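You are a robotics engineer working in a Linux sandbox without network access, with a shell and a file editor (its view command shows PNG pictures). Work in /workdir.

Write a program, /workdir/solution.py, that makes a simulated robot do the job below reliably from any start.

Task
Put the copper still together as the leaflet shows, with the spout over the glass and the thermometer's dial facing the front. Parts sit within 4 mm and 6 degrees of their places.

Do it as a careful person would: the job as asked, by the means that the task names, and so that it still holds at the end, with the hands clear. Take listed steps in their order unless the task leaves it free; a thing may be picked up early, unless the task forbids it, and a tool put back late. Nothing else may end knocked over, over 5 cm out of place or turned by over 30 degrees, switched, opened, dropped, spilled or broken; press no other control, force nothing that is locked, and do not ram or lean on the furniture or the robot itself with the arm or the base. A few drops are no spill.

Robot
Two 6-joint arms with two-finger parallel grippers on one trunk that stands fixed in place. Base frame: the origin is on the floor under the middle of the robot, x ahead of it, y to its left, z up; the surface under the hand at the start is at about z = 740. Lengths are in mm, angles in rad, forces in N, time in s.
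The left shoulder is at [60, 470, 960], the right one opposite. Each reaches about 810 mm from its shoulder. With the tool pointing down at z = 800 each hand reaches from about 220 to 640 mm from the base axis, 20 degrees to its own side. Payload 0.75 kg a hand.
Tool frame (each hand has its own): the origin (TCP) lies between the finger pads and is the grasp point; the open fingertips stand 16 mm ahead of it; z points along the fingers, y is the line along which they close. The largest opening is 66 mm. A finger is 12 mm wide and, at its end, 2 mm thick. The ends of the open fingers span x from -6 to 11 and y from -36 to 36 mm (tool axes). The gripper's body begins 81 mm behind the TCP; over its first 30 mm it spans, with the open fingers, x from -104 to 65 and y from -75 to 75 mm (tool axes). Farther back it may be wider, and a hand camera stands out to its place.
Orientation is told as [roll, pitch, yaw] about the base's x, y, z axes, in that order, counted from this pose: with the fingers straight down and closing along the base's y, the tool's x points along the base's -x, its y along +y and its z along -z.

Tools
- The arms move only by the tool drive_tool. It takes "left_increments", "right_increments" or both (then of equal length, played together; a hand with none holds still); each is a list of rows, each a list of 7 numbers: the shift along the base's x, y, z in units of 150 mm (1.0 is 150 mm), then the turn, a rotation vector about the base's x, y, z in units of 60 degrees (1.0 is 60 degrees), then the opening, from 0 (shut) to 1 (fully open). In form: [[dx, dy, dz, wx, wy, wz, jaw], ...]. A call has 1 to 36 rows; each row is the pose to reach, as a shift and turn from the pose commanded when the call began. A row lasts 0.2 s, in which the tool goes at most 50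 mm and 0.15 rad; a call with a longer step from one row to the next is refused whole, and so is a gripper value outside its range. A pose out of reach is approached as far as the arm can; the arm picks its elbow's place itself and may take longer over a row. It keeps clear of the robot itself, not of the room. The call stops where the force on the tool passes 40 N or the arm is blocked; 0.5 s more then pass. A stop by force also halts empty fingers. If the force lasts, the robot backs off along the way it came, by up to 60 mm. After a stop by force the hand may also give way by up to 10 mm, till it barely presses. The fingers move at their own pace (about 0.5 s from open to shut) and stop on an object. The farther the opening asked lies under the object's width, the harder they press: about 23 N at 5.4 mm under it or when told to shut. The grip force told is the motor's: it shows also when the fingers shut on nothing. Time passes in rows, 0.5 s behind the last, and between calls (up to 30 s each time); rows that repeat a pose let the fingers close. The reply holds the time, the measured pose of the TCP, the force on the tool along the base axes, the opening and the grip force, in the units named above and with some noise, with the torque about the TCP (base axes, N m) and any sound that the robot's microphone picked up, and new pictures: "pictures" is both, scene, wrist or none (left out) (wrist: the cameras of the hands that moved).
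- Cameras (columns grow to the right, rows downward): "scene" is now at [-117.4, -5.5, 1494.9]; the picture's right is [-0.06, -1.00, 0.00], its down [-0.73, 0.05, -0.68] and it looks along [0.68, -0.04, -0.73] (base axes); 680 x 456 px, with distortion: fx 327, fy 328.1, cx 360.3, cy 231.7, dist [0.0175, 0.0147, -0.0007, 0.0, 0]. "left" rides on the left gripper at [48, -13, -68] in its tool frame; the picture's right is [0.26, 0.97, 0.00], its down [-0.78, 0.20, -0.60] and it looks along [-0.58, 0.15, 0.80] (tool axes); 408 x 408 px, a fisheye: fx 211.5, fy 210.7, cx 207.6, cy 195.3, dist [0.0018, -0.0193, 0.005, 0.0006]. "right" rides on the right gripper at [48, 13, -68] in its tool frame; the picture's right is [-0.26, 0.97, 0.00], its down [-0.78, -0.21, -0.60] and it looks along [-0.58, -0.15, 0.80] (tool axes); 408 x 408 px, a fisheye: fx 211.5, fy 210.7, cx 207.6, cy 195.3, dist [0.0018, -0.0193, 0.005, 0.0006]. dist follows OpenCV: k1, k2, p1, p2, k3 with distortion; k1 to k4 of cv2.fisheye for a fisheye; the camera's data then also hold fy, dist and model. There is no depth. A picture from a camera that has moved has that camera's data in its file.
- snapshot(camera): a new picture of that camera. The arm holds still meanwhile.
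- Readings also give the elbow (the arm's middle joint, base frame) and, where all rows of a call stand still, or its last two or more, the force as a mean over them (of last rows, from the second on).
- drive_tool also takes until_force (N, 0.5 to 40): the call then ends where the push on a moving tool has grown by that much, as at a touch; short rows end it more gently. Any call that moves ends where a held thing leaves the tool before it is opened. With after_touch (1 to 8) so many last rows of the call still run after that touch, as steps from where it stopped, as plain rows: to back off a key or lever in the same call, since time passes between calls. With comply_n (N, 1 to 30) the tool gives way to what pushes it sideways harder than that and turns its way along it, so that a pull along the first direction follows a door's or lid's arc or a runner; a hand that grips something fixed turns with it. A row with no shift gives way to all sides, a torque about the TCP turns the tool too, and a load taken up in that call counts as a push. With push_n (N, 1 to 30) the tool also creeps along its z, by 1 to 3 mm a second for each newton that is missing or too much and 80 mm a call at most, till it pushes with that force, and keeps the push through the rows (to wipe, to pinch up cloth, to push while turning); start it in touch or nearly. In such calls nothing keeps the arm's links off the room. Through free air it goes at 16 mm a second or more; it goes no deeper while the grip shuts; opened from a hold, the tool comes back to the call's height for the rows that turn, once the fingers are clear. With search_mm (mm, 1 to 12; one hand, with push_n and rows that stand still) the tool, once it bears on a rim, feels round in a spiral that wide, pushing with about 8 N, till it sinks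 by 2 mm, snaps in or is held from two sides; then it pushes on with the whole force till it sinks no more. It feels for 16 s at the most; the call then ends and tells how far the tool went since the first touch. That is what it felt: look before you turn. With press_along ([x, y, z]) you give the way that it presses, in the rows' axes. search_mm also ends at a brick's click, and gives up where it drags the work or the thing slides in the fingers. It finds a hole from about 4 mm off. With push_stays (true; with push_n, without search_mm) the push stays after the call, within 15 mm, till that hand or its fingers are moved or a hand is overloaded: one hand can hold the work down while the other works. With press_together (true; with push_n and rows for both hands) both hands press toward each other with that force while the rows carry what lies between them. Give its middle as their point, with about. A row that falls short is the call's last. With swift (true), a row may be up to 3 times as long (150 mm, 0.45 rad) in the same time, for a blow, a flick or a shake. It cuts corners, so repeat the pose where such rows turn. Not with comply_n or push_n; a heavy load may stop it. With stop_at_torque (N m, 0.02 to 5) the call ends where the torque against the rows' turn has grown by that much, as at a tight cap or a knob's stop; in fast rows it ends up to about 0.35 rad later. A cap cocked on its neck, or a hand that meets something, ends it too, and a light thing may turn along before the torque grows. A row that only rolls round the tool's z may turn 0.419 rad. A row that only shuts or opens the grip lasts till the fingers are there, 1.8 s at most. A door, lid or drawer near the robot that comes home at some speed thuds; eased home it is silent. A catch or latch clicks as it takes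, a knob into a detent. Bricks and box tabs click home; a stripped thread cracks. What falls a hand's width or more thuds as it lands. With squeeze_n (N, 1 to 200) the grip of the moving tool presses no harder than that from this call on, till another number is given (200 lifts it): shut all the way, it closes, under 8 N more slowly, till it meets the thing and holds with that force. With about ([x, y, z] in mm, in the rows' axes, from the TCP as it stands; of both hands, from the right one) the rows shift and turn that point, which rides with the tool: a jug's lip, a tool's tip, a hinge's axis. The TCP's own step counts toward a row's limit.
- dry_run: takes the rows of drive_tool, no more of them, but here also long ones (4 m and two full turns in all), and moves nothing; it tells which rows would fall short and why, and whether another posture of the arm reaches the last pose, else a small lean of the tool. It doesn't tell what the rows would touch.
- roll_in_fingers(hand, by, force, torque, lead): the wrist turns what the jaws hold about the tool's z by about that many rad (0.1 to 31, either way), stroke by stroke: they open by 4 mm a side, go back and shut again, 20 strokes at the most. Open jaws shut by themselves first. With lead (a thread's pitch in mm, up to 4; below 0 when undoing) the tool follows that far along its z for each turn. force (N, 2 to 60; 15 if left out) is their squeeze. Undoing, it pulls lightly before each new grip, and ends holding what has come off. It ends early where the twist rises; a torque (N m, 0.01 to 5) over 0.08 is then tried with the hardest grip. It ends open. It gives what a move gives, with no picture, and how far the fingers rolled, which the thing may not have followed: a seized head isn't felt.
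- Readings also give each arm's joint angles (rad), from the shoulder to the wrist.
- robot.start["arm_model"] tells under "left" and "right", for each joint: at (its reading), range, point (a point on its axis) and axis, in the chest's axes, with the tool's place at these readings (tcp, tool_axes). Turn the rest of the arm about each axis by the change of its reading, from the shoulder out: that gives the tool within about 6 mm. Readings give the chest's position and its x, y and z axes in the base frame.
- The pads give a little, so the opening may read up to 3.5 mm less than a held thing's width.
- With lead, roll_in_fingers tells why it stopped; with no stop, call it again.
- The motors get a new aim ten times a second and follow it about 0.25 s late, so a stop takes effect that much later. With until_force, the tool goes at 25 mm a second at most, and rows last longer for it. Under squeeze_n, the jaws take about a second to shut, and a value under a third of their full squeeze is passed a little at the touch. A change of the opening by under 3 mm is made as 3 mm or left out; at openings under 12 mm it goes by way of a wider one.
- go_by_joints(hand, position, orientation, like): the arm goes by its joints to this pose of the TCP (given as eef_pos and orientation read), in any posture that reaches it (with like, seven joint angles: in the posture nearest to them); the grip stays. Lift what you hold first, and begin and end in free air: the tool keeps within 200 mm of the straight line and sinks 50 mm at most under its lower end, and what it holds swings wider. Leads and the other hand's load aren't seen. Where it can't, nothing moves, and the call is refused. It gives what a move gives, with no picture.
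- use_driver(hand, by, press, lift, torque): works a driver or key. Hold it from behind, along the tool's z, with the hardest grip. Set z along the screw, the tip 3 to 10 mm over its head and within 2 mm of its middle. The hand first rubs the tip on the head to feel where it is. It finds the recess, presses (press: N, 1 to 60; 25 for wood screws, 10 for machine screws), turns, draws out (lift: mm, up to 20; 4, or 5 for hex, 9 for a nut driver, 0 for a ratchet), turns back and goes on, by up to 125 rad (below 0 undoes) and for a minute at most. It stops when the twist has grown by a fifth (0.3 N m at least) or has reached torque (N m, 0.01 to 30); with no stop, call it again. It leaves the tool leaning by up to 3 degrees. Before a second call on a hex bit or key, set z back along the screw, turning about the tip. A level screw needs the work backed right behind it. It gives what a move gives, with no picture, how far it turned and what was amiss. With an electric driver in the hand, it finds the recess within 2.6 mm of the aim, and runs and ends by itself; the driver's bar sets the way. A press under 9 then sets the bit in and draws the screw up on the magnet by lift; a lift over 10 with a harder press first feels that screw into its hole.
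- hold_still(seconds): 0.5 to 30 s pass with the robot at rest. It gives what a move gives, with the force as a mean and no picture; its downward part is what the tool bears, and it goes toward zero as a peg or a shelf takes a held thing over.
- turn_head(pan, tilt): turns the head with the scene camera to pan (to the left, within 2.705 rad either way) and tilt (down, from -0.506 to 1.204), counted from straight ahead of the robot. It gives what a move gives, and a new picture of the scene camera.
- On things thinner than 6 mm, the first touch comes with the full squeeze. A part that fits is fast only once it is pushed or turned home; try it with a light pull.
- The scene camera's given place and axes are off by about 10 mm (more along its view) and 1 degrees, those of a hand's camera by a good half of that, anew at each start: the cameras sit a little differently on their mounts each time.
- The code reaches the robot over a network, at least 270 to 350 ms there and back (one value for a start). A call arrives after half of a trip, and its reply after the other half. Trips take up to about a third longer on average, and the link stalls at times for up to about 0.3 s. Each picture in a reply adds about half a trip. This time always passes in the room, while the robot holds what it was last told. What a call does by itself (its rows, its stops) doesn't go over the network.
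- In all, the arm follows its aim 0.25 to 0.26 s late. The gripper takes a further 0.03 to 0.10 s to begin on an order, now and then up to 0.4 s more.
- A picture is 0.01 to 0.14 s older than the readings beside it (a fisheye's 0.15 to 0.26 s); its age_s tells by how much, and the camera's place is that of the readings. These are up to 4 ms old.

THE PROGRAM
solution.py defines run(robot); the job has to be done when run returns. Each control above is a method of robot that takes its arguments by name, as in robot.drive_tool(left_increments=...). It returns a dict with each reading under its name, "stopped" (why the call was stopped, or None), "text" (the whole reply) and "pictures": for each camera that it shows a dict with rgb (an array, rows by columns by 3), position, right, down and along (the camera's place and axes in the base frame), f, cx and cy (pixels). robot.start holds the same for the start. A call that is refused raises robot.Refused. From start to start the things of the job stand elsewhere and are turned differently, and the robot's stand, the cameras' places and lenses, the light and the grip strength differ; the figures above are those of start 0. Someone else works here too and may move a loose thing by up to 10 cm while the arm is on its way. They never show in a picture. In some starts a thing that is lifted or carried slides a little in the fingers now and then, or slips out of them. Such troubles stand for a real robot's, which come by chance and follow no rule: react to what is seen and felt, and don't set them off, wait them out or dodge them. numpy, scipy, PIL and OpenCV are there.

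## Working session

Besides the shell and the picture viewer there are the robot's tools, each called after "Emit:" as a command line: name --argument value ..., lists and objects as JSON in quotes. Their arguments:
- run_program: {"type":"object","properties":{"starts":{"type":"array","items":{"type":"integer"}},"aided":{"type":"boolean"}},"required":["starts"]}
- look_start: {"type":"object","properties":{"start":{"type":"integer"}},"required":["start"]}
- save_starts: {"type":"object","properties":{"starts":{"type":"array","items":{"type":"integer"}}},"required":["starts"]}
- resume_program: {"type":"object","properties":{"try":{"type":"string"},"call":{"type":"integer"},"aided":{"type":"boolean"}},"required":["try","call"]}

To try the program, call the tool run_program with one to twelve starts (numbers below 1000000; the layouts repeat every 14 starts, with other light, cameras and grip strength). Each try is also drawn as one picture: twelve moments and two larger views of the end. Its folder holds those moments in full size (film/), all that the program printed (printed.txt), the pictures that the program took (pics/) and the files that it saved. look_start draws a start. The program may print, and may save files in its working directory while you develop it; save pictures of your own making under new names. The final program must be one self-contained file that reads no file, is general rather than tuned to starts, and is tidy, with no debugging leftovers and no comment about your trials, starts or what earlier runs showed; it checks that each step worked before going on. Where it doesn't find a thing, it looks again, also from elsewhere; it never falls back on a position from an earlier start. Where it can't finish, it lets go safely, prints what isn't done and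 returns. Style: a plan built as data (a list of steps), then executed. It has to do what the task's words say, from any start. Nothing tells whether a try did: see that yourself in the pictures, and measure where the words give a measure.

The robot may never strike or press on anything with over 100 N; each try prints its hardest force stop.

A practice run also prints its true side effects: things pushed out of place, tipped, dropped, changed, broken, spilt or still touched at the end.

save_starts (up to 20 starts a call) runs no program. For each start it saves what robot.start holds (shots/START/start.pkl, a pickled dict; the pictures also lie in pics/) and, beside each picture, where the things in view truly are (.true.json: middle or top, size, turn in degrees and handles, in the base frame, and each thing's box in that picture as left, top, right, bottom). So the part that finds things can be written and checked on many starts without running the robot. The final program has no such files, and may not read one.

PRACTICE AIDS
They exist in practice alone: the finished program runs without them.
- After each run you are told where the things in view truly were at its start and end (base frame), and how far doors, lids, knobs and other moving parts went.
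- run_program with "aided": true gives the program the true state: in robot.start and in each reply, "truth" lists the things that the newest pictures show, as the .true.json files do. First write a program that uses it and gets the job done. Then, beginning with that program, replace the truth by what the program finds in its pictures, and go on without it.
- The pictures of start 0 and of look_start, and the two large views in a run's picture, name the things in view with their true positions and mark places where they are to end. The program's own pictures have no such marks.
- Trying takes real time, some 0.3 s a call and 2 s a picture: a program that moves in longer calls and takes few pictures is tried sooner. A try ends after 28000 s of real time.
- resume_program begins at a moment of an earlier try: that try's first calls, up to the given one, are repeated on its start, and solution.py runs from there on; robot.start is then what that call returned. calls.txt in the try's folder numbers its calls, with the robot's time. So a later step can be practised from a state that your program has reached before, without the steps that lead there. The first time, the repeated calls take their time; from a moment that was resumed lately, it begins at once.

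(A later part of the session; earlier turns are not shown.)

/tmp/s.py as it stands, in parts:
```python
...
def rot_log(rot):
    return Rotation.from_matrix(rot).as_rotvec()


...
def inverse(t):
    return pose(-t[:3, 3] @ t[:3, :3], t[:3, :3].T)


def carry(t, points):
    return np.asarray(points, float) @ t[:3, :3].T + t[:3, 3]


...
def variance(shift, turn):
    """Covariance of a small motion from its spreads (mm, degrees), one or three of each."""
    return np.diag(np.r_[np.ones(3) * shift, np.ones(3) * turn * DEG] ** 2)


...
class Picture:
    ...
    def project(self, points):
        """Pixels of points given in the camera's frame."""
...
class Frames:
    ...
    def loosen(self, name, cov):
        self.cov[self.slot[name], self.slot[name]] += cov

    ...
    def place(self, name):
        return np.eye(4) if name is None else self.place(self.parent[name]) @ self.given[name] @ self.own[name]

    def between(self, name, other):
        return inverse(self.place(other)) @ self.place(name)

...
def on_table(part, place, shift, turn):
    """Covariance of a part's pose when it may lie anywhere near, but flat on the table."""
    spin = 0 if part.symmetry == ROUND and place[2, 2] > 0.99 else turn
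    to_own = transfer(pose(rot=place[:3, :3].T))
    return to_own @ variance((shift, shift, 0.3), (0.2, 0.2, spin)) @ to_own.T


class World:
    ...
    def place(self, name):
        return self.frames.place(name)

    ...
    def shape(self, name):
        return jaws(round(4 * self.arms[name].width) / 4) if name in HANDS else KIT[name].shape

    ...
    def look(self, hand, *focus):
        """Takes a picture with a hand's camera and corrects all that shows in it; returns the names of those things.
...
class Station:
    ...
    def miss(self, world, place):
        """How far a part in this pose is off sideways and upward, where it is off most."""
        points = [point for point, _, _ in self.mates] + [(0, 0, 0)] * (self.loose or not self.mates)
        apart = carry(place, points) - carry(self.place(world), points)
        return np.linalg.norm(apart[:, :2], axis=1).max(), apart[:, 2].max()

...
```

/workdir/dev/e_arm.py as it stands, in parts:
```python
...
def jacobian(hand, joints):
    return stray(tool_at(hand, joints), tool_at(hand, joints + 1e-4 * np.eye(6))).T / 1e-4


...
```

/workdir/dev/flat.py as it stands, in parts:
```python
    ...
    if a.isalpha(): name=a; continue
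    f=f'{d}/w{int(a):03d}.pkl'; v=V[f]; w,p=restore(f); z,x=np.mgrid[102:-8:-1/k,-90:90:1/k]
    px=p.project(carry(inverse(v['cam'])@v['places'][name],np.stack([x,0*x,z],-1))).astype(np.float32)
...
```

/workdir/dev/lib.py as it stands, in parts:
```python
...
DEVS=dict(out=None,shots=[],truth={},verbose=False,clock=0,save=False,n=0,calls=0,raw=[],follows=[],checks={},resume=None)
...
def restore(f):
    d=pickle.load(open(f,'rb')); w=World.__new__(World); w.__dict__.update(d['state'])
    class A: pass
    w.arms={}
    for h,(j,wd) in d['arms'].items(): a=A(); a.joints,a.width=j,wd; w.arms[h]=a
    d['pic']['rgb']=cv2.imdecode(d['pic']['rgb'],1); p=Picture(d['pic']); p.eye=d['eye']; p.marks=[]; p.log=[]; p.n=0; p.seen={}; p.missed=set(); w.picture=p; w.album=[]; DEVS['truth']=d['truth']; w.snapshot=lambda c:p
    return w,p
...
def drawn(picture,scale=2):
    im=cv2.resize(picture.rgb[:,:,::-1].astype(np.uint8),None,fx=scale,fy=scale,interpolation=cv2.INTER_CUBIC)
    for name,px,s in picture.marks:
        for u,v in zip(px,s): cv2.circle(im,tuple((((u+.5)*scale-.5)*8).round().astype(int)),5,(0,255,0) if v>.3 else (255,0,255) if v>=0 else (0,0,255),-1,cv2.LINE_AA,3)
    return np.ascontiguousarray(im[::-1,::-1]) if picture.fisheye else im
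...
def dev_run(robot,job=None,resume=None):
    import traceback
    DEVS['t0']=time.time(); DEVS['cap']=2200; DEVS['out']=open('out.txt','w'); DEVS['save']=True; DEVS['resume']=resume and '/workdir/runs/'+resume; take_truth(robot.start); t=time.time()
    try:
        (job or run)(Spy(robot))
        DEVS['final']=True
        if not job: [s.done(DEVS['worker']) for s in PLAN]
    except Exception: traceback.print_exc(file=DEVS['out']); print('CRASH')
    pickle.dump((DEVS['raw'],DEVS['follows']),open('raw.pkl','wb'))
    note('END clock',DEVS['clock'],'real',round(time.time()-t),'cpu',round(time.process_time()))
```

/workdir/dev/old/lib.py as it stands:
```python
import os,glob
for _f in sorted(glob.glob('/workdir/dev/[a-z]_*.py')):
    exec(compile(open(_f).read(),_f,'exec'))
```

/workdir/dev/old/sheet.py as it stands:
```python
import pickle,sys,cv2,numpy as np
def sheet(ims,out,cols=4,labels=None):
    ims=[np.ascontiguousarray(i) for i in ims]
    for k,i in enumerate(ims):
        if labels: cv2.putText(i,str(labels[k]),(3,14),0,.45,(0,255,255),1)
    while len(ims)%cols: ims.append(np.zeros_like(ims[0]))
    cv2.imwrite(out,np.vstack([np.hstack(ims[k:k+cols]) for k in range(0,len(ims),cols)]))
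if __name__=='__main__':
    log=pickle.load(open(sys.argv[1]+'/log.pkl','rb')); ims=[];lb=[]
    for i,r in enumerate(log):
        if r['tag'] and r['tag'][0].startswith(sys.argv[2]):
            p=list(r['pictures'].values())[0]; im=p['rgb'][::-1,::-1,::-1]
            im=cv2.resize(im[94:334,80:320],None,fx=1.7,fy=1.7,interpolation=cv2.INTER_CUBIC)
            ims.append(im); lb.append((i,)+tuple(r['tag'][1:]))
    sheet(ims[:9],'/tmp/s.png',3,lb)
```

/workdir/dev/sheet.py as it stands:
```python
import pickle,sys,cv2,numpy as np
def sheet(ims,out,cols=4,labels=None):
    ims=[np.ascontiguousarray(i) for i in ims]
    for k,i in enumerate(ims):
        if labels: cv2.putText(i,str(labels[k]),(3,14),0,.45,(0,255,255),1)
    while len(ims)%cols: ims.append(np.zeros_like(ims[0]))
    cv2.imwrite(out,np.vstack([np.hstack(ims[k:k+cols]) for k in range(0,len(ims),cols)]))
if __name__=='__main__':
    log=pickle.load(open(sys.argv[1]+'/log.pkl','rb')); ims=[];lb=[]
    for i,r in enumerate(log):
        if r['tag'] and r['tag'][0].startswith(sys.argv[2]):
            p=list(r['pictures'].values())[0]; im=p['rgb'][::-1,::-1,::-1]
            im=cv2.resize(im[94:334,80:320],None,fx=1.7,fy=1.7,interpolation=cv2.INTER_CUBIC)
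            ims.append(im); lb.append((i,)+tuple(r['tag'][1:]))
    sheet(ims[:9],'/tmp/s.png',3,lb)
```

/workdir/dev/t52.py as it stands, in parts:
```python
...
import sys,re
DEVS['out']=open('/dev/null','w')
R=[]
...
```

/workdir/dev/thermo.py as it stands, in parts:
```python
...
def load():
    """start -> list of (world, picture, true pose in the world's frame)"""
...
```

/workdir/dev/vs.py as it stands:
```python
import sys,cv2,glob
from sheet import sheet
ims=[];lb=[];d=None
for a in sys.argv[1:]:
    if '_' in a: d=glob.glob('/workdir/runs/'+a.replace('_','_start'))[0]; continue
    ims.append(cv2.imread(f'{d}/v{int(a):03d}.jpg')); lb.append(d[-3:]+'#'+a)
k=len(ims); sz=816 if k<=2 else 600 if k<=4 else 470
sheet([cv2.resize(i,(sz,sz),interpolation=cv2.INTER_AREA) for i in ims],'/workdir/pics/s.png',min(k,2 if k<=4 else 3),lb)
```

```bash
cd /workdir/dev; python - <<'EOF'
from lib import *
np.set_printoptions(precision=0,suppress=True,linewidth=200)
for d,cs in (('025_start98',range(166,226)),):
  raw,fol=pickle.load(open(f'../runs/{d}/raw.pkl','rb')); R={c:(kw,x) for c,k,kw,x in raw}
  for f in fol:
    if f['call'] in cs and f['held']:
        h=f['hand']; print(f['call'],'t',R[f['call']][1]['clock'],'lever',-jacobian(h,f['end'])[2,1].round(),'move',(f['end']-f['start'])*1e3,'miss',(f['end']-f['path'][-1])*1e3,'aim-end',(f['aims'][-1]-f['end'])*1e3,f['sides'],'play',f['play']*1e3)
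# all loaded moves: shoulder miss against lever when the shoulder should rise
print()
for r in sorted(glob.glob('../runs/02[1235]*')):
  raw,fol=pickle.load(open(r+'/raw.pkl','rb'))
  for f in fol:
    m=(f['end']-f['path'][-1])*1e3
    if f['free'] and abs(m[1])>22: print(r[-11:],f['call'],f['held'],'lever',-jacobian(f['hand'],f['end'])[2,1].round(),'move',(f['end']-f['start'])*1e3,'miss',m,f['sides'][1],f['done'])
EOF
```

```text
166 t 461.0 lever 698.0 move [-238.  322. -795. -753. -338. 1853.] miss [ -1.  13. -11.  -1.  11.  -3.] aim-end [ -2. -19.  11.   5. -19.   0.] [-1.  1.  1.  1. -1. -1.] play [ 3. 23.  8.  3.  6.  3.]
168 t 463.3 lever 697.0 move [ -0.  11.  38.   3. -51.  -1.] miss [ 1.  9. -7. -9.  9.  4.] aim-end [ -4. -15.   7.  12. -17.  -7.] [-1.  1.  1.  1. -1. -1.] play [ 3. 23.  8.  3.  6.  3.]
171 t 467.4 lever 665.0 move [  -8. -106.  162.  178.   34. -279.] miss [ -227.   481. -1088.  -466.  -436.  2050.] aim-end [  230.  -482.  1093.   473.   433. -2054.] [ 1.  1.  1.  1. -1. -1.] play [ 3. 22.  7.  3.  6.  3.]
173 t 475.6 lever 315.0 move [  237.  -518.  1066.   428.   453. -2000.] miss [-13. -11. -28.   1.  57.   7.] aim-end [ 16.  10.  33.   5. -61. -10.] [ 1.  1.  1.  1. -1. -1.] play [ 3. 22.  7.  3.  6.  3.]
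175 t 478.0 lever 314.0 move [  12.   53.   46.   33. -108.  -57.] miss [-1.  2.  0.  9.  1. -6.] aim-end [ 4. -3.  5. -3. -4.  3.] [ 1.  1.  1.  1. -1. -1.] play [ 3. 22.  7.  3.  6.  3.]
177 t 480.4 lever 314.0 move [ -1.   7.   7.   5. -15. -10.] miss [  0. -10.  -1.  -2.   8.   9.] aim-end [ -3.   9.   6.   7. -12. -12.] [-1.  1.  1.  1. -1. -1.] play [ 3. 22.  7.  3.  6.  3.]
210 t 568.9 lever 310.0 move [ -1. -73. -13.  20.  78. -51.] miss [-0.  7.  1.  7. -2. -0.] aim-end [  3. -47. -10.  -7.   9.  -3.] [ 1. -1. -1.  1.  1. -1.] play [ 3. 22.  7.  3.  6.  3.]
212 t 577.5 lever 684.0 move [ -839.   499. -1111.   199.  -522. -1931.] miss [ -2.   2.  14.   8. -10.  -1.] aim-end [ -1.  -8. -13. -12.   2.   4.] [-1.  1.  1. -1. -1.  1.] play [ 3. 22.  7.  3.  6.  3.]
214 t 579.7 lever 685.0 move [ -1.  17.  25. -16. -38.  23.] miss [ -0.  17. -18.  -1.  15.   2.] aim-end [ -2. -23.  19.  -4. -22.   2.] [-1.  1.  1. -1. -1.  1.] play [ 3. 22.  7.  3.  6.  3.]
216 t 581.7 lever 684.0 move [-1. -4. 10.  3. -0. -4.] miss [  0.  17. -16.  -1.  18.   2.] aim-end [ -3. -73.  16.   3. -25.  -6.] [-1. -1.  1.  1. -1. -1.] play [ 3. 22.  7.  3.  6.  3.]
218 t 583.7 lever 683.0 move [ -1. -16.  28.   1. -17.  -0.] miss [1. 5. 5. 0. 4. 2.] aim-end [ -4. -62.  -4.   2. -12.  -5.] [-1. -1.  1.  1. -1. -1.] play [ 3. 23.  7.  3.  6.  3.]
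220 t 585.8 lever 682.0 move [-1. -5.  8. -5.  1. -0.] miss [-0.  3.  4. -4.  8.  0.] aim-end [ -3. -61.  -4.  -1. -16.  -4.] [-1. -1.  1. -1. -1. -1.] play [ 3. 23.  7.  3.  6.  3.]
222 t 587.8 lever 683.0 move [ -1.  -8.  17.  -1. -17.   2.] miss [ 0. -1. 11. -3. -3.  2.] aim-end [ -3. -57. -11.   5.  -5.  -5.] [-1. -1.  1.  1. -1. -1.] play [ 3. 23.  7.  3.  6.  3.]
224 t 591.0 lever 685.0 move [ -1.  14.  14. -11. -32.  16.] miss [ -0.   1. -11.   3.   8.  -6.] aim-end [ -2.  -6.  10.  -8. -16.  10.] [-1.  1.  1. -1. -1.  1.] play [ 3. 23.  7.  3.  6.  3.]

021_start76 484 None lever 529.0 move [-1451.   380.  -436.  -230.  -257.   -41.] miss [  6. -29.  25.  -7. -12.   6.] -1.0 True
021_start80 153 head lever 562.0 move [-153.  -55.   99.    0. -121. -248.] miss [ 951.  176.  140. -358.  -98. 1777.] -1.0 False
021_start83 46 None lever 713.0 move [-1321.  1028.  -851.  -125.  -814.  -379.] miss [ -0.  22. -62.  -4.  25.   6.] 1.0 True
022_start87 64 None lever 593.0 move [ 961.  805. -611.  167. -336.  -35.] miss [  1.  24. -40.  -3.  19.   6.] 1.0 True
022_start93 299 None lever 649.0 move [1365.  662. -718.  556. -590.  -86.] miss [ -1. -27.  15.   2.  -6.  -4.] -1.0 True
25_start100 190 head lever 683.0 move [  2. -20. -69. -21. 101.  29.] miss [  2.  24. -36.  -8.  25.  10.] -1.0 True
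025_start98 171 pot lever 665.0 move [  -8. -106.  162.  178.   34. -279.] miss [ -227.   481. -1088.  -466.  -436.  2050.] 1.0 False
```

```bash
cd /workdir/runs; for s in 103 100; do echo == $s; grep -v "dial marks\|approach\|check" 025_start$s/out.txt | grep -B9 -A3 HITCH | cut -c1-170; done; echo == 105;  grep -v "dial marks\|approach\|check" 025_start105/out.txt | grep -B12 -A22 "HITCH the pipe" | cut -c1-170
```

```text
== 103
   #49 c125 l left 0.86/0.4 pot 0.81/0.7v38 head 0.75/0.3 pot [-5.5  9.2  0.1] yaw 0.7 tilt 0.1/0
   #50 c127 l left 0.87/0.5 pot 0.80/0.8v42 head 0.83/0.3 pot [-5.5  9.3  0.2] yaw 0.6 tilt 0.1/0
   #51 c129 l left 0.86/0.4 pot 0.78/0.8v33 head 0.81/0.3 pot [-5.5  9.3  0.2] yaw 0.6 tilt 0.0/0
    closed: width 53.6 of 52.6, grip off [ 0.7  0.   1.4 -0.1  0.4 -0. ]
   #52 c132 l pot 0.78/0.3v29 head 0.80/0.5 pot [-5.2  8.8  0.1] yaw -0.2 tilt 0.5/1
  to base [-85.   0.  58.] 0
   #53 c134 l pot 0.69/0.6v28 BASE! 0.25/0.0 hold 0.95/0.3 buck 0.62/0.6~v0 pipe 0.40/0.2~ pot [-4.1  8.1 -0.1] yaw 0.3 tilt 0.6/1
   #54 c136 l pot 0.68/0.3v25 hold 0.93/0.3 buck 0.61/0.3~v0 pipe 0.89/0.3 pot [-4.3  8.5  0.2] yaw -0.3 tilt 0.7/1
    to 14 [0. 0. 0.] off [0.  2.  9.1] [-1.3, 1.4, -1.8] true [-83.    0.   67.5] yaw -180 tilt 1
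HITCH the pot doesn't go into its place
STEP c136 t360 put the burner in its place unsure: ['base']
   #55 c137 l pot 0.71/0.2v28 hold 0.89/0.1 buck 0.59/0.3~v0 pipe 0.94/0.1 pot [-4.3  8.7  1. ] yaw -0.2 tilt 0.7/1
  to None [340. 320. 740.] 0
== 100
    to -3.0 [-2.9  1.9  0. ] off [-1.3  4.5  7.8] [-7.9, -6.5, 8.4] true [128.1   4.8  20.5] yaw 147 tilt 3
   #105 c259 r glas 0.83/0.3 base 0.52/0.6 glass [15.7  2.4  4. ] yaw -0.0 tilt 0.2/4
    to 10 [ 2.9 -1.9  0. ] off [ 3.7 -1.   9.5] [-14.4, -8.2, 1.0] true [133.   -1.3  22.5] yaw 147 tilt 4
   #106 c261 r glas 0.84/0.2 base 0.57/0.3 glass [15.3  1.6  4.1] yaw -0.0 tilt 0.8/3
    to -3.0 [ 2.9 -1.9  0. ] off [ 4.5 -0.7  4.6] [-6.8, -5.4, 10.4] true [134.   -0.3  17.5] yaw 147 tilt 3
   #107 c264 r glas 0.83/0.2 base 0.53/0.5 glass [15.   1.6  3.5] yaw -0.0 tilt 0.5/3
    to 10 [0. 0. 0.] off [0.1 0.2 8.1] [15.2, 9.6, -3.4] true [130.    0.7  21.5] yaw 147 tilt 3
   #108 c266 r glas 0.82/0.2 base 0.56/0.3 glass [15.   1.8  4.1] yaw -0.0 tilt 1.4/3
    to -3.0 [0. 0. 0.] off [3.4 0.7 4.6] [4.4, 0.0, 13.0] true [133.    0.7  17.5] yaw 148 tilt 3
HITCH the glass doesn't go into its place
STEP c267 t697 put the burner in its place unsure: ['base']
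   #109 c268 r glas 0.83/0.1 base 0.51/0.3 glass [15.7  2.   3.9] yaw -0.0 tilt 1.5/2
  to None [ 340. -440.  740.] 0
== 105
   #90 c226 r righ 0.91/0.6 base 0.81/0.2 buck 0.77/0.6v9 pot 0.75/0.6v9 TRIV! 0.20/0.1 hold 0.73/0.2 glas 0.88/0.4 bucket [4.2 1.5 0.8] yaw -0.2 tilt 0.1/0
    released true [56.1 -0.2 72.5] yaw -0 tilt 0
STEP c226 t555 put the pipe in its place unsure: []
  plan pipe: right cost 1.7 of 1.7 (direct 1.7) width 11.9 swivel 0 tilt 39
   #91 c230 r righ 0.81/0.7 hold 0.76/0.6 pipe 0.88/0.8 pipe [6.1 1.1 0.7] yaw 0.1 tilt 0.2/0
   #92 c232 r righ 0.89/0.7 pipe 0.85/0.6 hold 0.72/0.7 ther 0.75/0.3v-0 pipe [6.1 1.  0.7] yaw 0.1 tilt 0.2/0
   #93 c234 r righ 0.87/0.7 pipe 0.84/0.4 hold 0.80/1.3 ther 0.72/0.1v0 pipe [6.1 1.  0.7] yaw 0.1 tilt 0.2/0
    closed: width 11.4 of 11.9, grip off [ 1.8 -0.  -0.1 -0.3  0.3 -0. ]
   #94 c237 r pipe 0.76/2.7 hold 0.91/0.5 pipe [6.4 0.6 0.8] yaw -0.1 tilt 2.6/4
  to base [-15.   0. 164.] 0
      jump pipe 0.57 3.1 -> 0.71 [-3.6  3.7 -8.4 -1.2  2.8  1.6]
   #95 c240 r pipe 0.71/2.5 base 0.91/0.4 buck 0.69/0.3~v0 pot 0.77/0.7v44 hold 0.87/1.3 head 0.50/0.4 pipe [ 4.5  0.9 -0.2] yaw -0.3 tilt 3.4/3
HITCH the pipe has slid in the fingers
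STEP c240 t592 put the pipe in its place unsure: []
  to holder [-27.5   0.   12. ] 0
   #96 c243 r pipe 0.77/2.7 hold 0.58/0.5 pipe [5.9 0.9 0.6] yaw 0.6 tilt 1.0/2
   #97 c245 r pipe 0.72/1.5 hold 0.85/0.5 pipe [5.7 0.3 0.6] yaw 0.7 tilt 0.7/1
    to 18 [0. 0. 0.] off [-0.2 -1.9 16.8] [0.5, 0.4, 2.1] true [-147.2  320.7   29. ] yaw 51 tilt 1
   #98 c247 r pipe 0.78/0.4 hold 0.83/0.3 pipe [5.9 0.6 0.6] yaw 0.3 tilt 0.1/0
    to 6 [0. 0. 0.] off [ 0.6 -1.3  7.8] [0.6, 0.7, 2.3] true [-147.2  320.7   20. ] yaw 52 tilt 0
   #99 c249 r pipe 0.80/0.4 hold 0.78/0.5 pipe [6.3 0.9 0.8] yaw -0.0 tilt 0.5/0
    to -3.0 [0. 0. 0.] off [ 1.3 -0.9 -0.1] [-1.0, -0.4, 4.8] true [-147.2  320.7   12. ] yaw 52 tilt 0
    opened true [-148.1  321.    12. ] yaw 52 tilt 0
   #100 c252 r righ 0.88/1.0 hold 0.79/0.4 pipe 0.89/0.4 ther 0.75/0.1v0 pipe [5.4 1.1 0.9] yaw 0.1 tilt 0.3/0
    released true [-148.1  321.    12. ] yaw 52 tilt 0
STEP c252 t635 put the pipe in its place unsure: []
  plan pipe: right cost 2.3 of 2.3 (direct 2.3) width 11.9 swivel 0 tilt 32
   #101 c256 r righ 0.88/0.6 hold 0.73/0.4 pipe 0.85/0.6 base 0.71/0.5 triv 0.57/0.2 pipe [5.4 1.  0.8] yaw 0.0 tilt 0.4/0
   #102 c258 r righ 0.88/0.6 pipe 0.79/0.7 hold 0.59/0.7 base 0.72/0.5 pipe [5.4 1.  0.7] yaw -0.0 tilt 0.4/0
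   #103 c260 r righ 0.88/0.5 pipe 0.79/0.7 hold 0.90/0.6 base 0.41/0.2 pipe [5.4 1.1 0.7] yaw -0.1 tilt 0.3/0
    closed: width 11.4 of 11.9, grip off [-0.   0.  -0.6  0.4 -0.1 -0.2]
   #104 c263 r pipe 0.81/0.7 hold 0.82/0.5 base 0.89/0.2 pipe [ 6.1  0.7 -0.5] yaw -1.1 tilt 0.7/4
  to base [-15.   0. 164.] 0
   #105 c265 r pipe 0.80/0.7 base 0.92/0.3 pot 0.64/0.7v12 hold 0.89/0.5 triv 0.53/0.5 head 0.56/0.4 buck 0.91/0.1~v0 pipe [ 5.   0.1 -0. ] yaw -0.9 tilt 0.6/3
   #106 c267 r pipe 0.75/0.5 base 0.89/0.2 pot 0.67/0.5v15 hold 0.87/0.4 triv 0.48/0.2 head 0.72/0.3 buck 0.77/0.2~v0 pipe [5.3 0.6 0.3] yaw -1.0 tilt 0.2/3
```

```bash
cd /workdir/runs; grep -v "dial marks\|approach\|check" 025_start100/out.txt | sed -n '/put the glass/,/HITCH/p' | head -24 | cut -c1-170; grep "#" 025_start100/out.txt | awk 'NR%6==0' | head -16 | cut -c1-170; cd ../dev; python vs.py 025_100 89 90 025_98 63 025_103 53
```

```text
STEP c202 t589 put the glass in its place unsure: []
  plan glass: right cost 2.9 of 2.9 (direct 2.9) width 7.0 swivel 0 tilt 32
   #83 c206 r righ 0.94/1.0 buck 0.72/0.6~v0 glas 0.87/0.4 glass [15.2  0.   0. ] yaw 0.0 tilt 0.1/0
   #84 c208 r righ 0.87/0.9 buck 0.65/0.5~v0 glas 0.90/0.6 glass [15.2  0.   0.1] yaw 0.0 tilt 0.1/0
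   #85 c210 r righ 0.84/0.7 buck 0.64/0.8~v0 glas 0.84/1.1 glass [15.3  0.   0.1] yaw 0.0 tilt 0.1/0
    closed: width 4.7 of 7.0, grip off [ 0.7  0.   0.3 -0.1  0.2 -0. ]
   #86 c213 r glas 0.84/1.0 buck 0.70/0.8~v0 glass [15.5  0.9  0.5] yaw 0.0 tilt 0.6/2
  to base [131.3   0.   16.3] -90
   #87 c216 r glas 0.81/0.6 base 0.51/0.7 glass [14.2  2.4  2.4] yaw -0.0 tilt 0.3/0
   #88 c218 r glas 0.83/0.4 base 0.51/0.5 glass [13.5  1.7  3.1] yaw -0.0 tilt 0.5/0
    to 10 [0. 0. 0.] off [-0.5  0.2  9.7] [3.2, 1.4, 2.2] true [131.    2.   23.5] yaw 147 tilt 0
   #89 c220 r glas 0.82/0.4 base 0.58/0.5 glass [13.7  2.1  3.2] yaw 0.0 tilt 0.1/0
    to -3.0 [0. 0. 0.] off [ 1.5 -0.4  2.7] [-8.1, -5.4, 6.4] true [133.    1.   16.5] yaw 147 tilt 0
   #90 c223 r glas 0.80/0.2 base 0.54/0.3 glass [14.4  1.9  3.5] yaw 0.0 tilt 0.2/0
    to 10 [0. 0. 0.] off [ 1.2  1.2 11. ] [15.8, 8.9, -2.9] true [132.    3.   24.5] yaw 148 tilt 0
   #91 c225 r glas 0.82/0.3 base 0.58/0.3 glass [14.4  2.2  3.2] yaw 0.0 tilt 0.5/0
    to -3.0 [0. 0. 0.] off [ 1.4 -0.1  2.8] [-5.2, -3.9, 9.0] true [132.    1.   16.5] yaw 147 tilt 0
   #92 c227 r glas 0.83/0.3 base 0.53/0.5 glass [14.1  2.6  3.3] yaw -0.0 tilt 0.8/0
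    to -7.5 [0. 0. 0.] off [2.1 0.  2.8] [-7.3, -7.8, 9.9] true [132.    1.   16.5] yaw 148 tilt 0
   #93 c230 r glas 0.82/0.3 base 0.48/0.4 glass [14.2  1.7  2.9] yaw -0.0 tilt 0.4/1
    to 10 [-1.7  1.1  0. ] off [-2.   0.9  9.5] [12.7, 7.9, -3.2] true [128.    0.8  23.5] yaw 147 tilt 1
   #94 c232 r glas 0.83/0.3 base 0.57/0.3 glass [14.7  1.9  3.4] yaw -0.0 tilt 1.1/0
    to -3.0 [-1.7  1.1  0. ] off [1.7 1.3 5. ] [-1.2, -4.2, 8.4] true [131.    0.7  18.5] yaw 147 tilt 0
   #95 c235 r glas 0.84/0.2 base 0.53/0.3 glass [14.5  2.1  3.2] yaw -0.0 tilt 0.3/1
   #6 c20 r righ 0.82/0.9 base 0.82/0.6 hold 0.90/1.8 pipe 0.84/0.6 buck 0.72/0.5~v-5
   #12 c36 r righ 0.73/0.3 base 0.71/1.1 buck 0.49/0.9~v-6 glas 0.74/0.4 pot 0.46/0.6~v-3 bucket [ 17.3 -36.8   0.1] yaw -125.9 tilt 0.0/0
   #18 c53 l left 0.89/0.2 burn 0.88/0.7 head 0.65/1.6 burner [13.2  1.3  0.1] yaw -0.0 tilt 0.0/0
   #24 c67 r righ 0.90/0.2 trivet [ 340.9 -581.5    0. ] yaw 42.4 tilt 0.0/0
   #30 c79 r righ 0.90/0.1 trivet [ 340.5 -576.     0. ] yaw 33.6 tilt 0.0/0
   #36 c93 r righ 0.84/0.2 ther 0.56/4.1v1 thermometer [120.8 122.7  -1.3] yaw -90.3 tilt 64.8/0
   #42 c106 r righ 0.77/0.3 hold 0.82/1.2 pipe 0.83/0.7 base 0.97/0.4 THER! 0.09/1.1 thermometer [-15.5 -11.7  12.2] yaw -37.6 tilt 0.1/0
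   #48 c120 l left 0.91/0.1 burn 0.67/1.0 head 0.76/0.3 burner [13.   4.5  0.2] yaw -0.0 tilt 0.0/0
   #54 c134 l left 0.81/0.6 base 0.83/0.3 hold 0.77/0.1 burn 0.62/0.2 buck 0.69/0.5v0 burner [13.   1.1 -0. ] yaw -0.0 tilt 0.1/0
   #60 c148 l triv 0.86/1.2 pot 0.73/0.3v12 trivet [10.2  3.2 -0.1] yaw -0.1 tilt 0.6/0
   #66 c163 l left 0.87/0.4 pot 0.82/0.7v31 head 0.80/0.7 pot [10.9  2.4  0. ] yaw 0.3 tilt 0.0/0
   #72 c177 l pot 0.64/0.5v24 base 0.92/0.1 pot [12.9  1.3  0.2] yaw 0.1 tilt 0.0/0
   #78 c193 l head 0.50/0.9 base 0.85/0.3 pot 0.55/0.4v22 hold 0.92/0.4 buck 0.66/0.2~v0 pipe 0.85/0.7 head [12.7  2.5  0.7] yaw 0.0 tilt 0.3/1
   #84 c208 r righ 0.87/0.9 buck 0.65/0.5~v0 glas 0.90/0.6 glass [15.2  0.   0.1] yaw 0.0 tilt 0.1/0
   #90 c223 r glas 0.80/0.2 base 0.54/0.3 glass [14.4  1.9  3.5] yaw 0.0 tilt 0.2/0
   #96 c237 r glas 0.83/0.1 base 0.53/0.2 glass [15.1  1.6  3.7] yaw -0.0 tilt 0.2/1
```

View /workdir/pics/s.png

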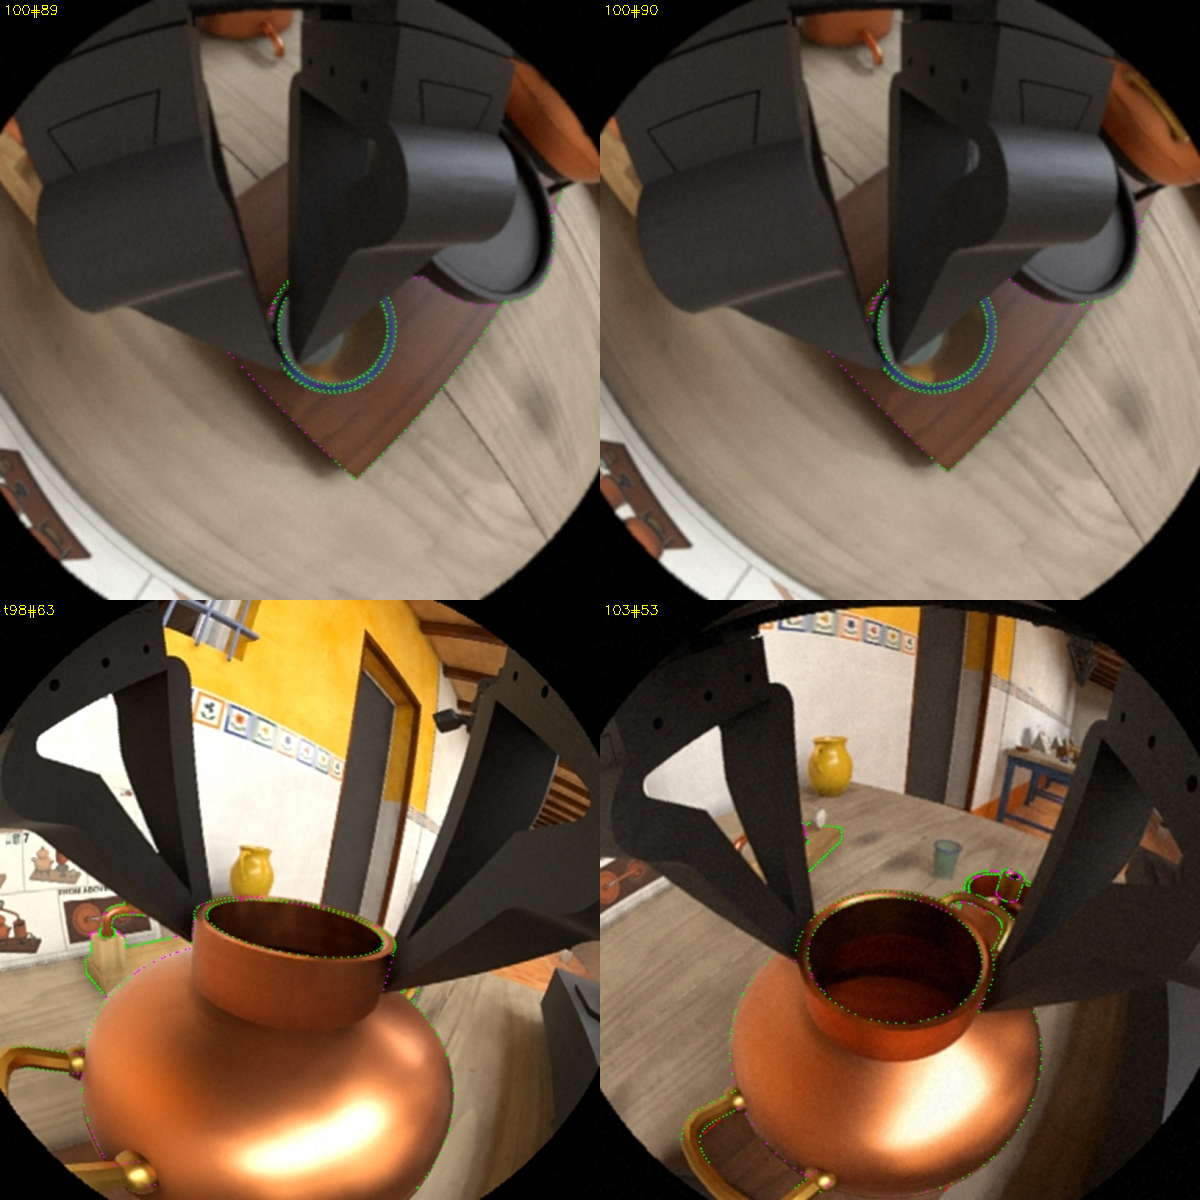

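```bash
cd /workdir/dev; grep -A3 "plan pipe" ../runs/025_start97/out.txt | cut -c1-150; cat ../runs/024_start97/pics/344_right.json | cut -c1-600; sed -n 1,127p a_geo.py | grep -A8 "def transfer\|def variance\|def twist\|def swivelled\|def untwist"; grep -n "turn_votes\|\.axis\|axis=[12]," [a-z]_*.py lib.py | cut -c1-140
```

```text
  plan pipe: right cost 1.9 of 1.9 (direct 1.9) width 11.9 swivel 0 tilt 21
      fingers 0.47 -> 0.62 [-1.5 -2.4  4.5]
   #86 c218 r pipe 0.80/0.8 hold 0.67/0.6 pipe [7.2 9.6 0.5] yaw 1.5 tilt 0.1/0
    approach 28: off 50.8 mm 0.1 deg [  2.8   0.4 -50.7]
{"position": [589.0, -302.4, 945.8], "right": [-0.8559, 0.4494, -0.2558], "down": [0.1528, 0.6922, 0.7053], "along": [0.4941, 0.5645, -0.6611], "f": 211.5, "cx": 207.6, "cy": 195.3, "fy": 210.7, "dist": [0.0018, -0.0193, 0.005, 0.0006], "model": "fisheye", "age_s": 0.183}
def twist(d):
    return pose(d[:3], rot_exp(d[3:]))


def untwist(t):
    return np.r_[t[:3, 3], rot_log(t[:3, :3])]


def shifted(t, by):
    return pose(by) @ t


def swivelled(t, angle):
    return pose(t[:3, 3], rot_z(angle) @ t[:3, :3])


def heading(t):
    return np.arctan2(t[1, 0], t[0, 0])


def wrap(a, period=2 * np.pi):
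--
def transfer(t):
    """Matrix that takes a small motion told in the frame `t` to the frame that holds it."""
    m = np.zeros((6, 6))
    m[:3, :3] = m[3:, 3:] = t[:3, :3]
    m[:3, 3:] = np.cross(t[:3, 3], t[:3, :3].T).T
    return m


def variance(shift, turn):
    """Covariance of a small motion from its spreads (mm, degrees), one or three of each."""
    return np.diag(np.r_[np.ones(3) * shift, np.ones(3) * turn * DEG] ** 2)


def thin_out(points, step):
    """Indices of the first point in each cube of that size."""
    cells = np.floor(points / step).astype(np.int64) @ [1, 1 << 20, 1 << 40]
    return np.sort(np.unique(cells, return_index=True)[1])
c_pic.py:123:        size = np.linalg.norm(self.contrast, axis=1, keepdims=True)
d_parts.py:70:        self.swivels, self.axis, self.telltale = np.unique([-swivel, 0, swivel]) * DEG, axis, telltale
d_parts.py:157:    return Part([body, *handles], 2, bar_pinches((0, 0, 81), UP, 52.6, 6), axis=2, telltale=(0, 0, 1))
d_parts.py:180:                marks=[(55, 0, 16), (72, 0, 15)], axis=2, telltale=(0.6, 0, 0.8))
f_track.py:84:        self.turn_votes = np.zeros(3)  # how many of the edges that tell the turn about each axis bear the fit out
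f_track.py:107:            self.turn_votes = (borne_out - GOOD_SUPPORT) @ (np.abs(rows[:, 3:]) > 12 * np.linalg.norm(edges.pull, axis=1)[:, 
h_world.py:126:            spun = may_jump and KIT[name].axis and (held or KIT[name].telltale) and self.spin(picture, name, fit)
h_world.py:147:        axis, camera, others = KIT[name].axis, self.place(picture.eye), self.bodies(picture.eye, name)
h_world.py:148:        if fit.turn_votes[axis] > (TURN_VOTES if KIT[name].telltale else -1.5):
h_world.py:152:                    for a in np.arange(-48, 49, 8) * DEG), key=lambda trial: trial.turn_votes[axis])
h_world.py:153:        if DEVS["verbose"]: note("      spin?", name, f"{fit.turn_votes[axis]:.1f} -> {best.turn_votes[axis]:.1f}", untwist(i
h_world.py:154:        if best.turn_votes[axis] < max(fit.turn_votes[axis] + 5, TURN_VOTES) or best.support < fit.support - 0.03:
h_world.py:156:        note("      spin", name, f"{fit.turn_votes[axis]:.1f} -> {best.turn_votes[axis]:.1f}", untwist(inverse(self.place(nam
h_world.py:263:        return bool(fit) and (part.symmetry == ROUND or fit.shows_turn and not (part.telltale and fit.turn_votes[part.axis] <
lib.py:41:    picture.log.append(f'{name[:4]} {fit.support:.2f}/{fit.surprise:.1f}'+('' if name in HANDS or KIT[name].symmetry==ROUND or fit
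```

```bash
cd /workdir/dev; grep " r " ../runs/025_start97/out.txt | grep "#" | awk '{print $1,$4,$5}' | tr '\n' ';' | cut -c1-900; echo; cat > t54.py <<'EOF'
# replay of the pipe step of 024_97 on the state of 025_97
from lib import *
import json,sys
from sheet import sheet
DEVS['verbose']=True
w,p=restore('../runs/025_start97/w086.pkl'); del w.snapshot; DEVS['truth']={}
class R:
    def snapshot(s,camera):
        d=json.load(open(f'../runs/024_start97/pics/{s.n}_right.json')); d['rgb']=cv2.imread(f'../runs/024_start97/pics/{s.n}_right.png')[:,:,::-1]
        return dict(pictures={camera:d})
w.robot=R(); w.frames.loosen('base',on_table(KIT['base'],w.place('base'),5,1)); ims=[]; lb=[]
for n in (339,341,344,346,348,350,354,356,358,360,363,365,368,370,372):
    w.robot.n=n; w.arms['right'].width=66 if n<344 else 28 if n<354 else 11.4
    if n==354:
        hold=w.frames.between('pipe','right'); hold[1,3]-=carry(hold,(-3,0,66.5))[1]
        w.frames.put('pipe','right',hold,about_pinch(hold,1.2,2) if 'about_pinch' in globals() else variance(1.2,2))
    w.look('right',*(['bucket'] if n<344 else ['pipe','base','head','bucket'] if n>354 else ['pipe']))
    if n>=354:
        T=w.frames.between('pipe','base'); print(n,'   in base',T[:3,3],rot_log(T[:3,:3])/DEG,'miss',np.array(PLAN[7].goals[0].miss(w,w.place('pipe'))))
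        ims.append(cv2.resize(drawn(w.picture)[200:800,150:750],(400,400),interpolation=cv2.INTER_AREA)); lb.append(n)
sheet(ims,'/workdir/pics/s.png',3,lb)
EOF
python t54.py | cut -c1-170
```

```text
#5 righ 0.69/1.8;#6 righ 0.69/4.5;#7 righ 0.67/2.1;#8 righ 0.70/2.0;#12 righ 0.72/1.4;#13 righ 0.76/1.1;#14 righ 0.69/1.3;#15 righ 0.74/0.9;#17 righ 0.71/1.0;#18 righ 0.63/0.9;#19 righ 0.71/0.9;#20 righ 0.72/0.6;#21 righ 0.74/0.7;#23 righ 0.73/0.6;#24 righ 0.71/0.6;#25 righ 0.69/0.8;#26 righ 0.76/0.5;#27 righ 0.68/0.6;#28 righ 0.64/0.6;#29 righ 0.65/0.6;#30 burn 0.52/2.6;#31 burn 0.51/0.6;#32 burn 0.45/0.4;#33 burn 0.36/0.8;#34 burn 0.52/0.7;#35 burn 0.39/0.6;#36 burn 0.50/0.7;#37 burn 0.42/0.2;#38 righ 0.81/0.7;#68 righ 0.76/0.7;#69 righ 0.76/0.7;#70 righ 0.76/0.6;#71 glas 0.71/1.6;#72 glas 0.67/1.2;#73 glas 0.73/0.7;#74 glas 0.73/0.4;#75 glas 0.78/0.4;#76 righ 0.67/1.7;#77 righ 0.63/2.0;#78 righ 0.71/1.9;#79 righ 0.65/2.0;#80 righ 0.68/1.9;#81 buck 0.55/2.1v12;#82 buck 0.63/0.5v1;#83 buck 0.61/0.4v1;#84 buck 0.59/1.0v4;#85 righ 0.78/3.0;#86 pipe 0.80/0.8;#87 pipe 0.79/0.5;#88 righ 0.62

      spin? bucket 1.1 -> 4.2 [ 0.3 -0.   0.3]
   #1 c0 r righ 0.65/0.9 base 0.74/1.2 buck 0.74/0.7v1 pot 0.69/0.9v5 hold 0.94/0.3 triv 0.45/0.3 pipe 0.96/0.1 head 0.67/0.8 glas 0.82/1.2 bucket -
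   #2 c0 r righ 0.66/0.9 base 0.61/0.7 buck 0.55/1.5v8 pot 0.75/0.6v8 TRIV! 0.28/0.3 head 0.97/0.4 glas 0.82/0.4 bucket -
      fingers 0.48 -> 0.62 [-2.  -2.6  5.6]
   #3 c0 r pipe 0.82/0.8 hold 0.68/0.7 pipe -
      fingers 0.55 -> 0.69 [-2.  -2.6  5.7]
   #4 c0 r pipe 0.80/0.6 hold 0.70/0.6 pipe -
   #5 c0 r righ 0.62/2.9 pipe 0.79/0.5 hold 0.79/0.8 pipe -
   #6 c0 r righ 0.63/2.9 pipe 0.78/0.6 hold 0.72/0.3 pipe -
   #7 c0 r pipe 0.78/1.3 hold 0.62/0.4 pipe -
354    in base [140.1 332.2  43. ] [-2.2 -0.5 -5.1] miss [ 374.5 -118.6]
   #8 c0 r pipe 0.82/0.3 base 0.87/0.7 pot 0.62/0.6v6 buck 0.80/0.9~v0 head 0.50/0.1 TRIV! 0.21/0.1 hold 0.84/0.6 pipe -
356    in base [-16.2   0.3 195.5] [-0.3 -0.9 -0.1] miss [ 1.7 32.7]
   #9 c0 r pipe 0.81/0.2 base 0.90/0.4 pot 0.61/0.7v11 buck 0.80/0.9~v0 head 0.37/0.1 TRIV! 0.28/0.2 hold 0.81/0.5 pipe -
358    in base [-14.2  -0.3 181.6] [-0.1 -0.7  0.1] miss [ 1.  18.6]
   #10 c0 r pipe 0.69/0.5 base 0.88/0.9 pot 0.63/0.9v8 buck 0.83/0.6~v0 HEAD! 0.19/0.1 TRIV! 0.26/0.1 hold 0.81/0.2 pipe -
360    in base [-16.1   5.4 174.2] [ 0.4  0.2 -0.1] miss [ 5.2 10.5]
   #11 c0 r pipe 0.68/0.3 base 0.89/0.6 pot 0.66/0.5v9 buck 0.80/0.5~v0 head 0.37/0.0 triv 0.40/0.1~ hold 0.85/0.4 pipe -
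363    in base [-13.9  -1.5 182.1] [-0.4 -0.5 -0.2] miss [ 2.3 18.8]
   #12 c0 r pipe 0.66/0.4 base 0.88/0.4 pot 0.61/0.6v10 buck 0.87/0.5~v0 HEAD! 0.32/0.2 triv 0.35/0.1~ hold 0.80/0.3 pipe -
365    in base [-16.    3.3 174.7] [ 0.4 -0.  -0.2] miss [ 3.3 10.7]
   #13 c0 r pipe 0.68/0.5 base 0.90/0.2 pot 0.63/0.5v8 buck 0.86/0.6~v0 HEAD! 0.29/0.2 triv 0.43/0.1 hold 0.80/0.2 pipe -
368    in base [-16.6  -1.  180. ] [-0.4 -1.  -0.1] miss [ 2.2 17.2]
   #14 c0 r pipe 0.75/1.1 base 0.90/0.6 pot 0.64/0.3v10 buck 0.83/0.4~v0 HEAD! 0.17/0.5 triv 0.35/0.2~ hold 0.81/0.2 pipe -
370    in base [-16.    0.7 170.6] [-0.1 -1.   0.1] miss [1.8 7.7]
   #15 c0 r pipe 0.71/1.4 base 0.90/0.5 pot 0.69/0.5v15 buck 0.86/0.5~v0 HEAD! 0.17/0.1 triv 0.43/0.3~ hold 0.76/0.2 pipe -
372    in base [-17.    3.4 163.1] [ 0.1 -0.5 -1. ] miss [ 5.1 -0.3]
```

View /workdir/pics/s.png

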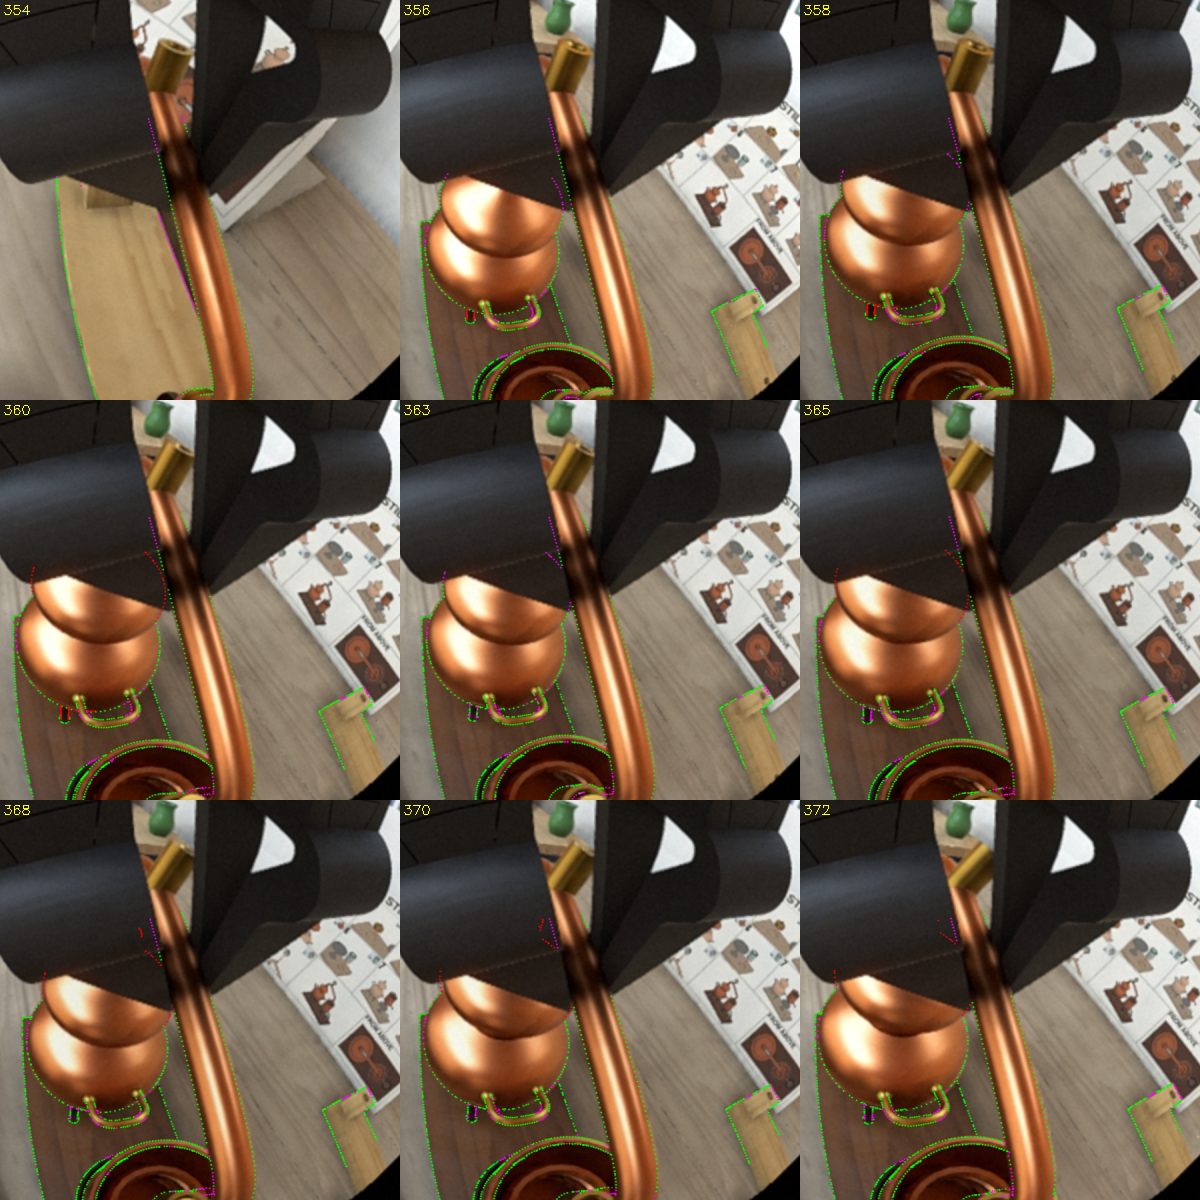

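```bash
cd /workdir/dev; cat > t55.py <<'EOF'
# wire overlay of the finger model: t55.py 025_97 5 6 ...
from lib import *
import sys
from sheet import sheet
DEVS['out']=open('/dev/null','w'); ims=[]; lb=[]
for a in sys.argv[1:]:
    if '_' in a: d=glob.glob('/workdir/runs/'+a.replace('_','_start'))[0]; continue
    w,p=restore(f'{d}/w{int(a):03d}.pkl'); h=p.eye.split()[0]; w.look(h); T=w.frames.between(h,p.eye); S=3
    im=cv2.resize((255*(p.rgb[:,:,::-1]/255)**.6).astype(np.uint8),None,fx=S,fy=S,interpolation=cv2.INTER_CUBIC)
    for f in w.shape(h).faces:
        for u,v in zip(f,np.roll(f,1,0)):
            px=p.project(carry(T,np.linspace(u,v,30)))
            for q in px: cv2.circle(im,tuple((((q+.5)*S-.5)*8).round().astype(int)),5,(0,255,255) if f[:,2].max()<-40 else (0,255,0),-1,cv2.LINE_AA,3)
    ims.append(np.ascontiguousarray(im[::-1,::-1])[60:800,200:1000]); lb.append(f'{d[-3:]}#{a} w{w.arms[h].width} cam{inverse(T)[:3,3]}')
sheet(ims,'/workdir/pics/s.png',2,lb)
EOF
python t55.py 025_97 6 86 025_101 6 ; grep "fingers" ../runs/025*/out.txt | cut -c1-100 | head -20
```

```text
../runs/025_start100/out.txt:      fingers 0.40 -> 0.53 [-1.7  1.9  3.7]
../runs/025_start101/out.txt:      fingers 0.52 -> 0.62 [  9.5  -0.4 -21.7]
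../runs/025_start103/out.txt:      fingers 0.42 -> 0.45 [-0.1 -0.1  1.2]
../runs/025_start105/out.txt:HITCH the pipe has slid in the fingers
../runs/025_start97/out.txt:      fingers 0.47 -> 0.62 [-1.5 -2.4  4.5]
../runs/025_start97/out.txt:      fingers 0.54 -> 0.69 [-1.5 -2.5  4.8]
../runs/025_start98/out.txt:      fingers 0.50 -> 0.50 [-0.1 -0.   0.1]
../runs/025_start98/out.txt:      fingers 0.53 -> 0.60 [ 1.5  1.  -3.7]
```

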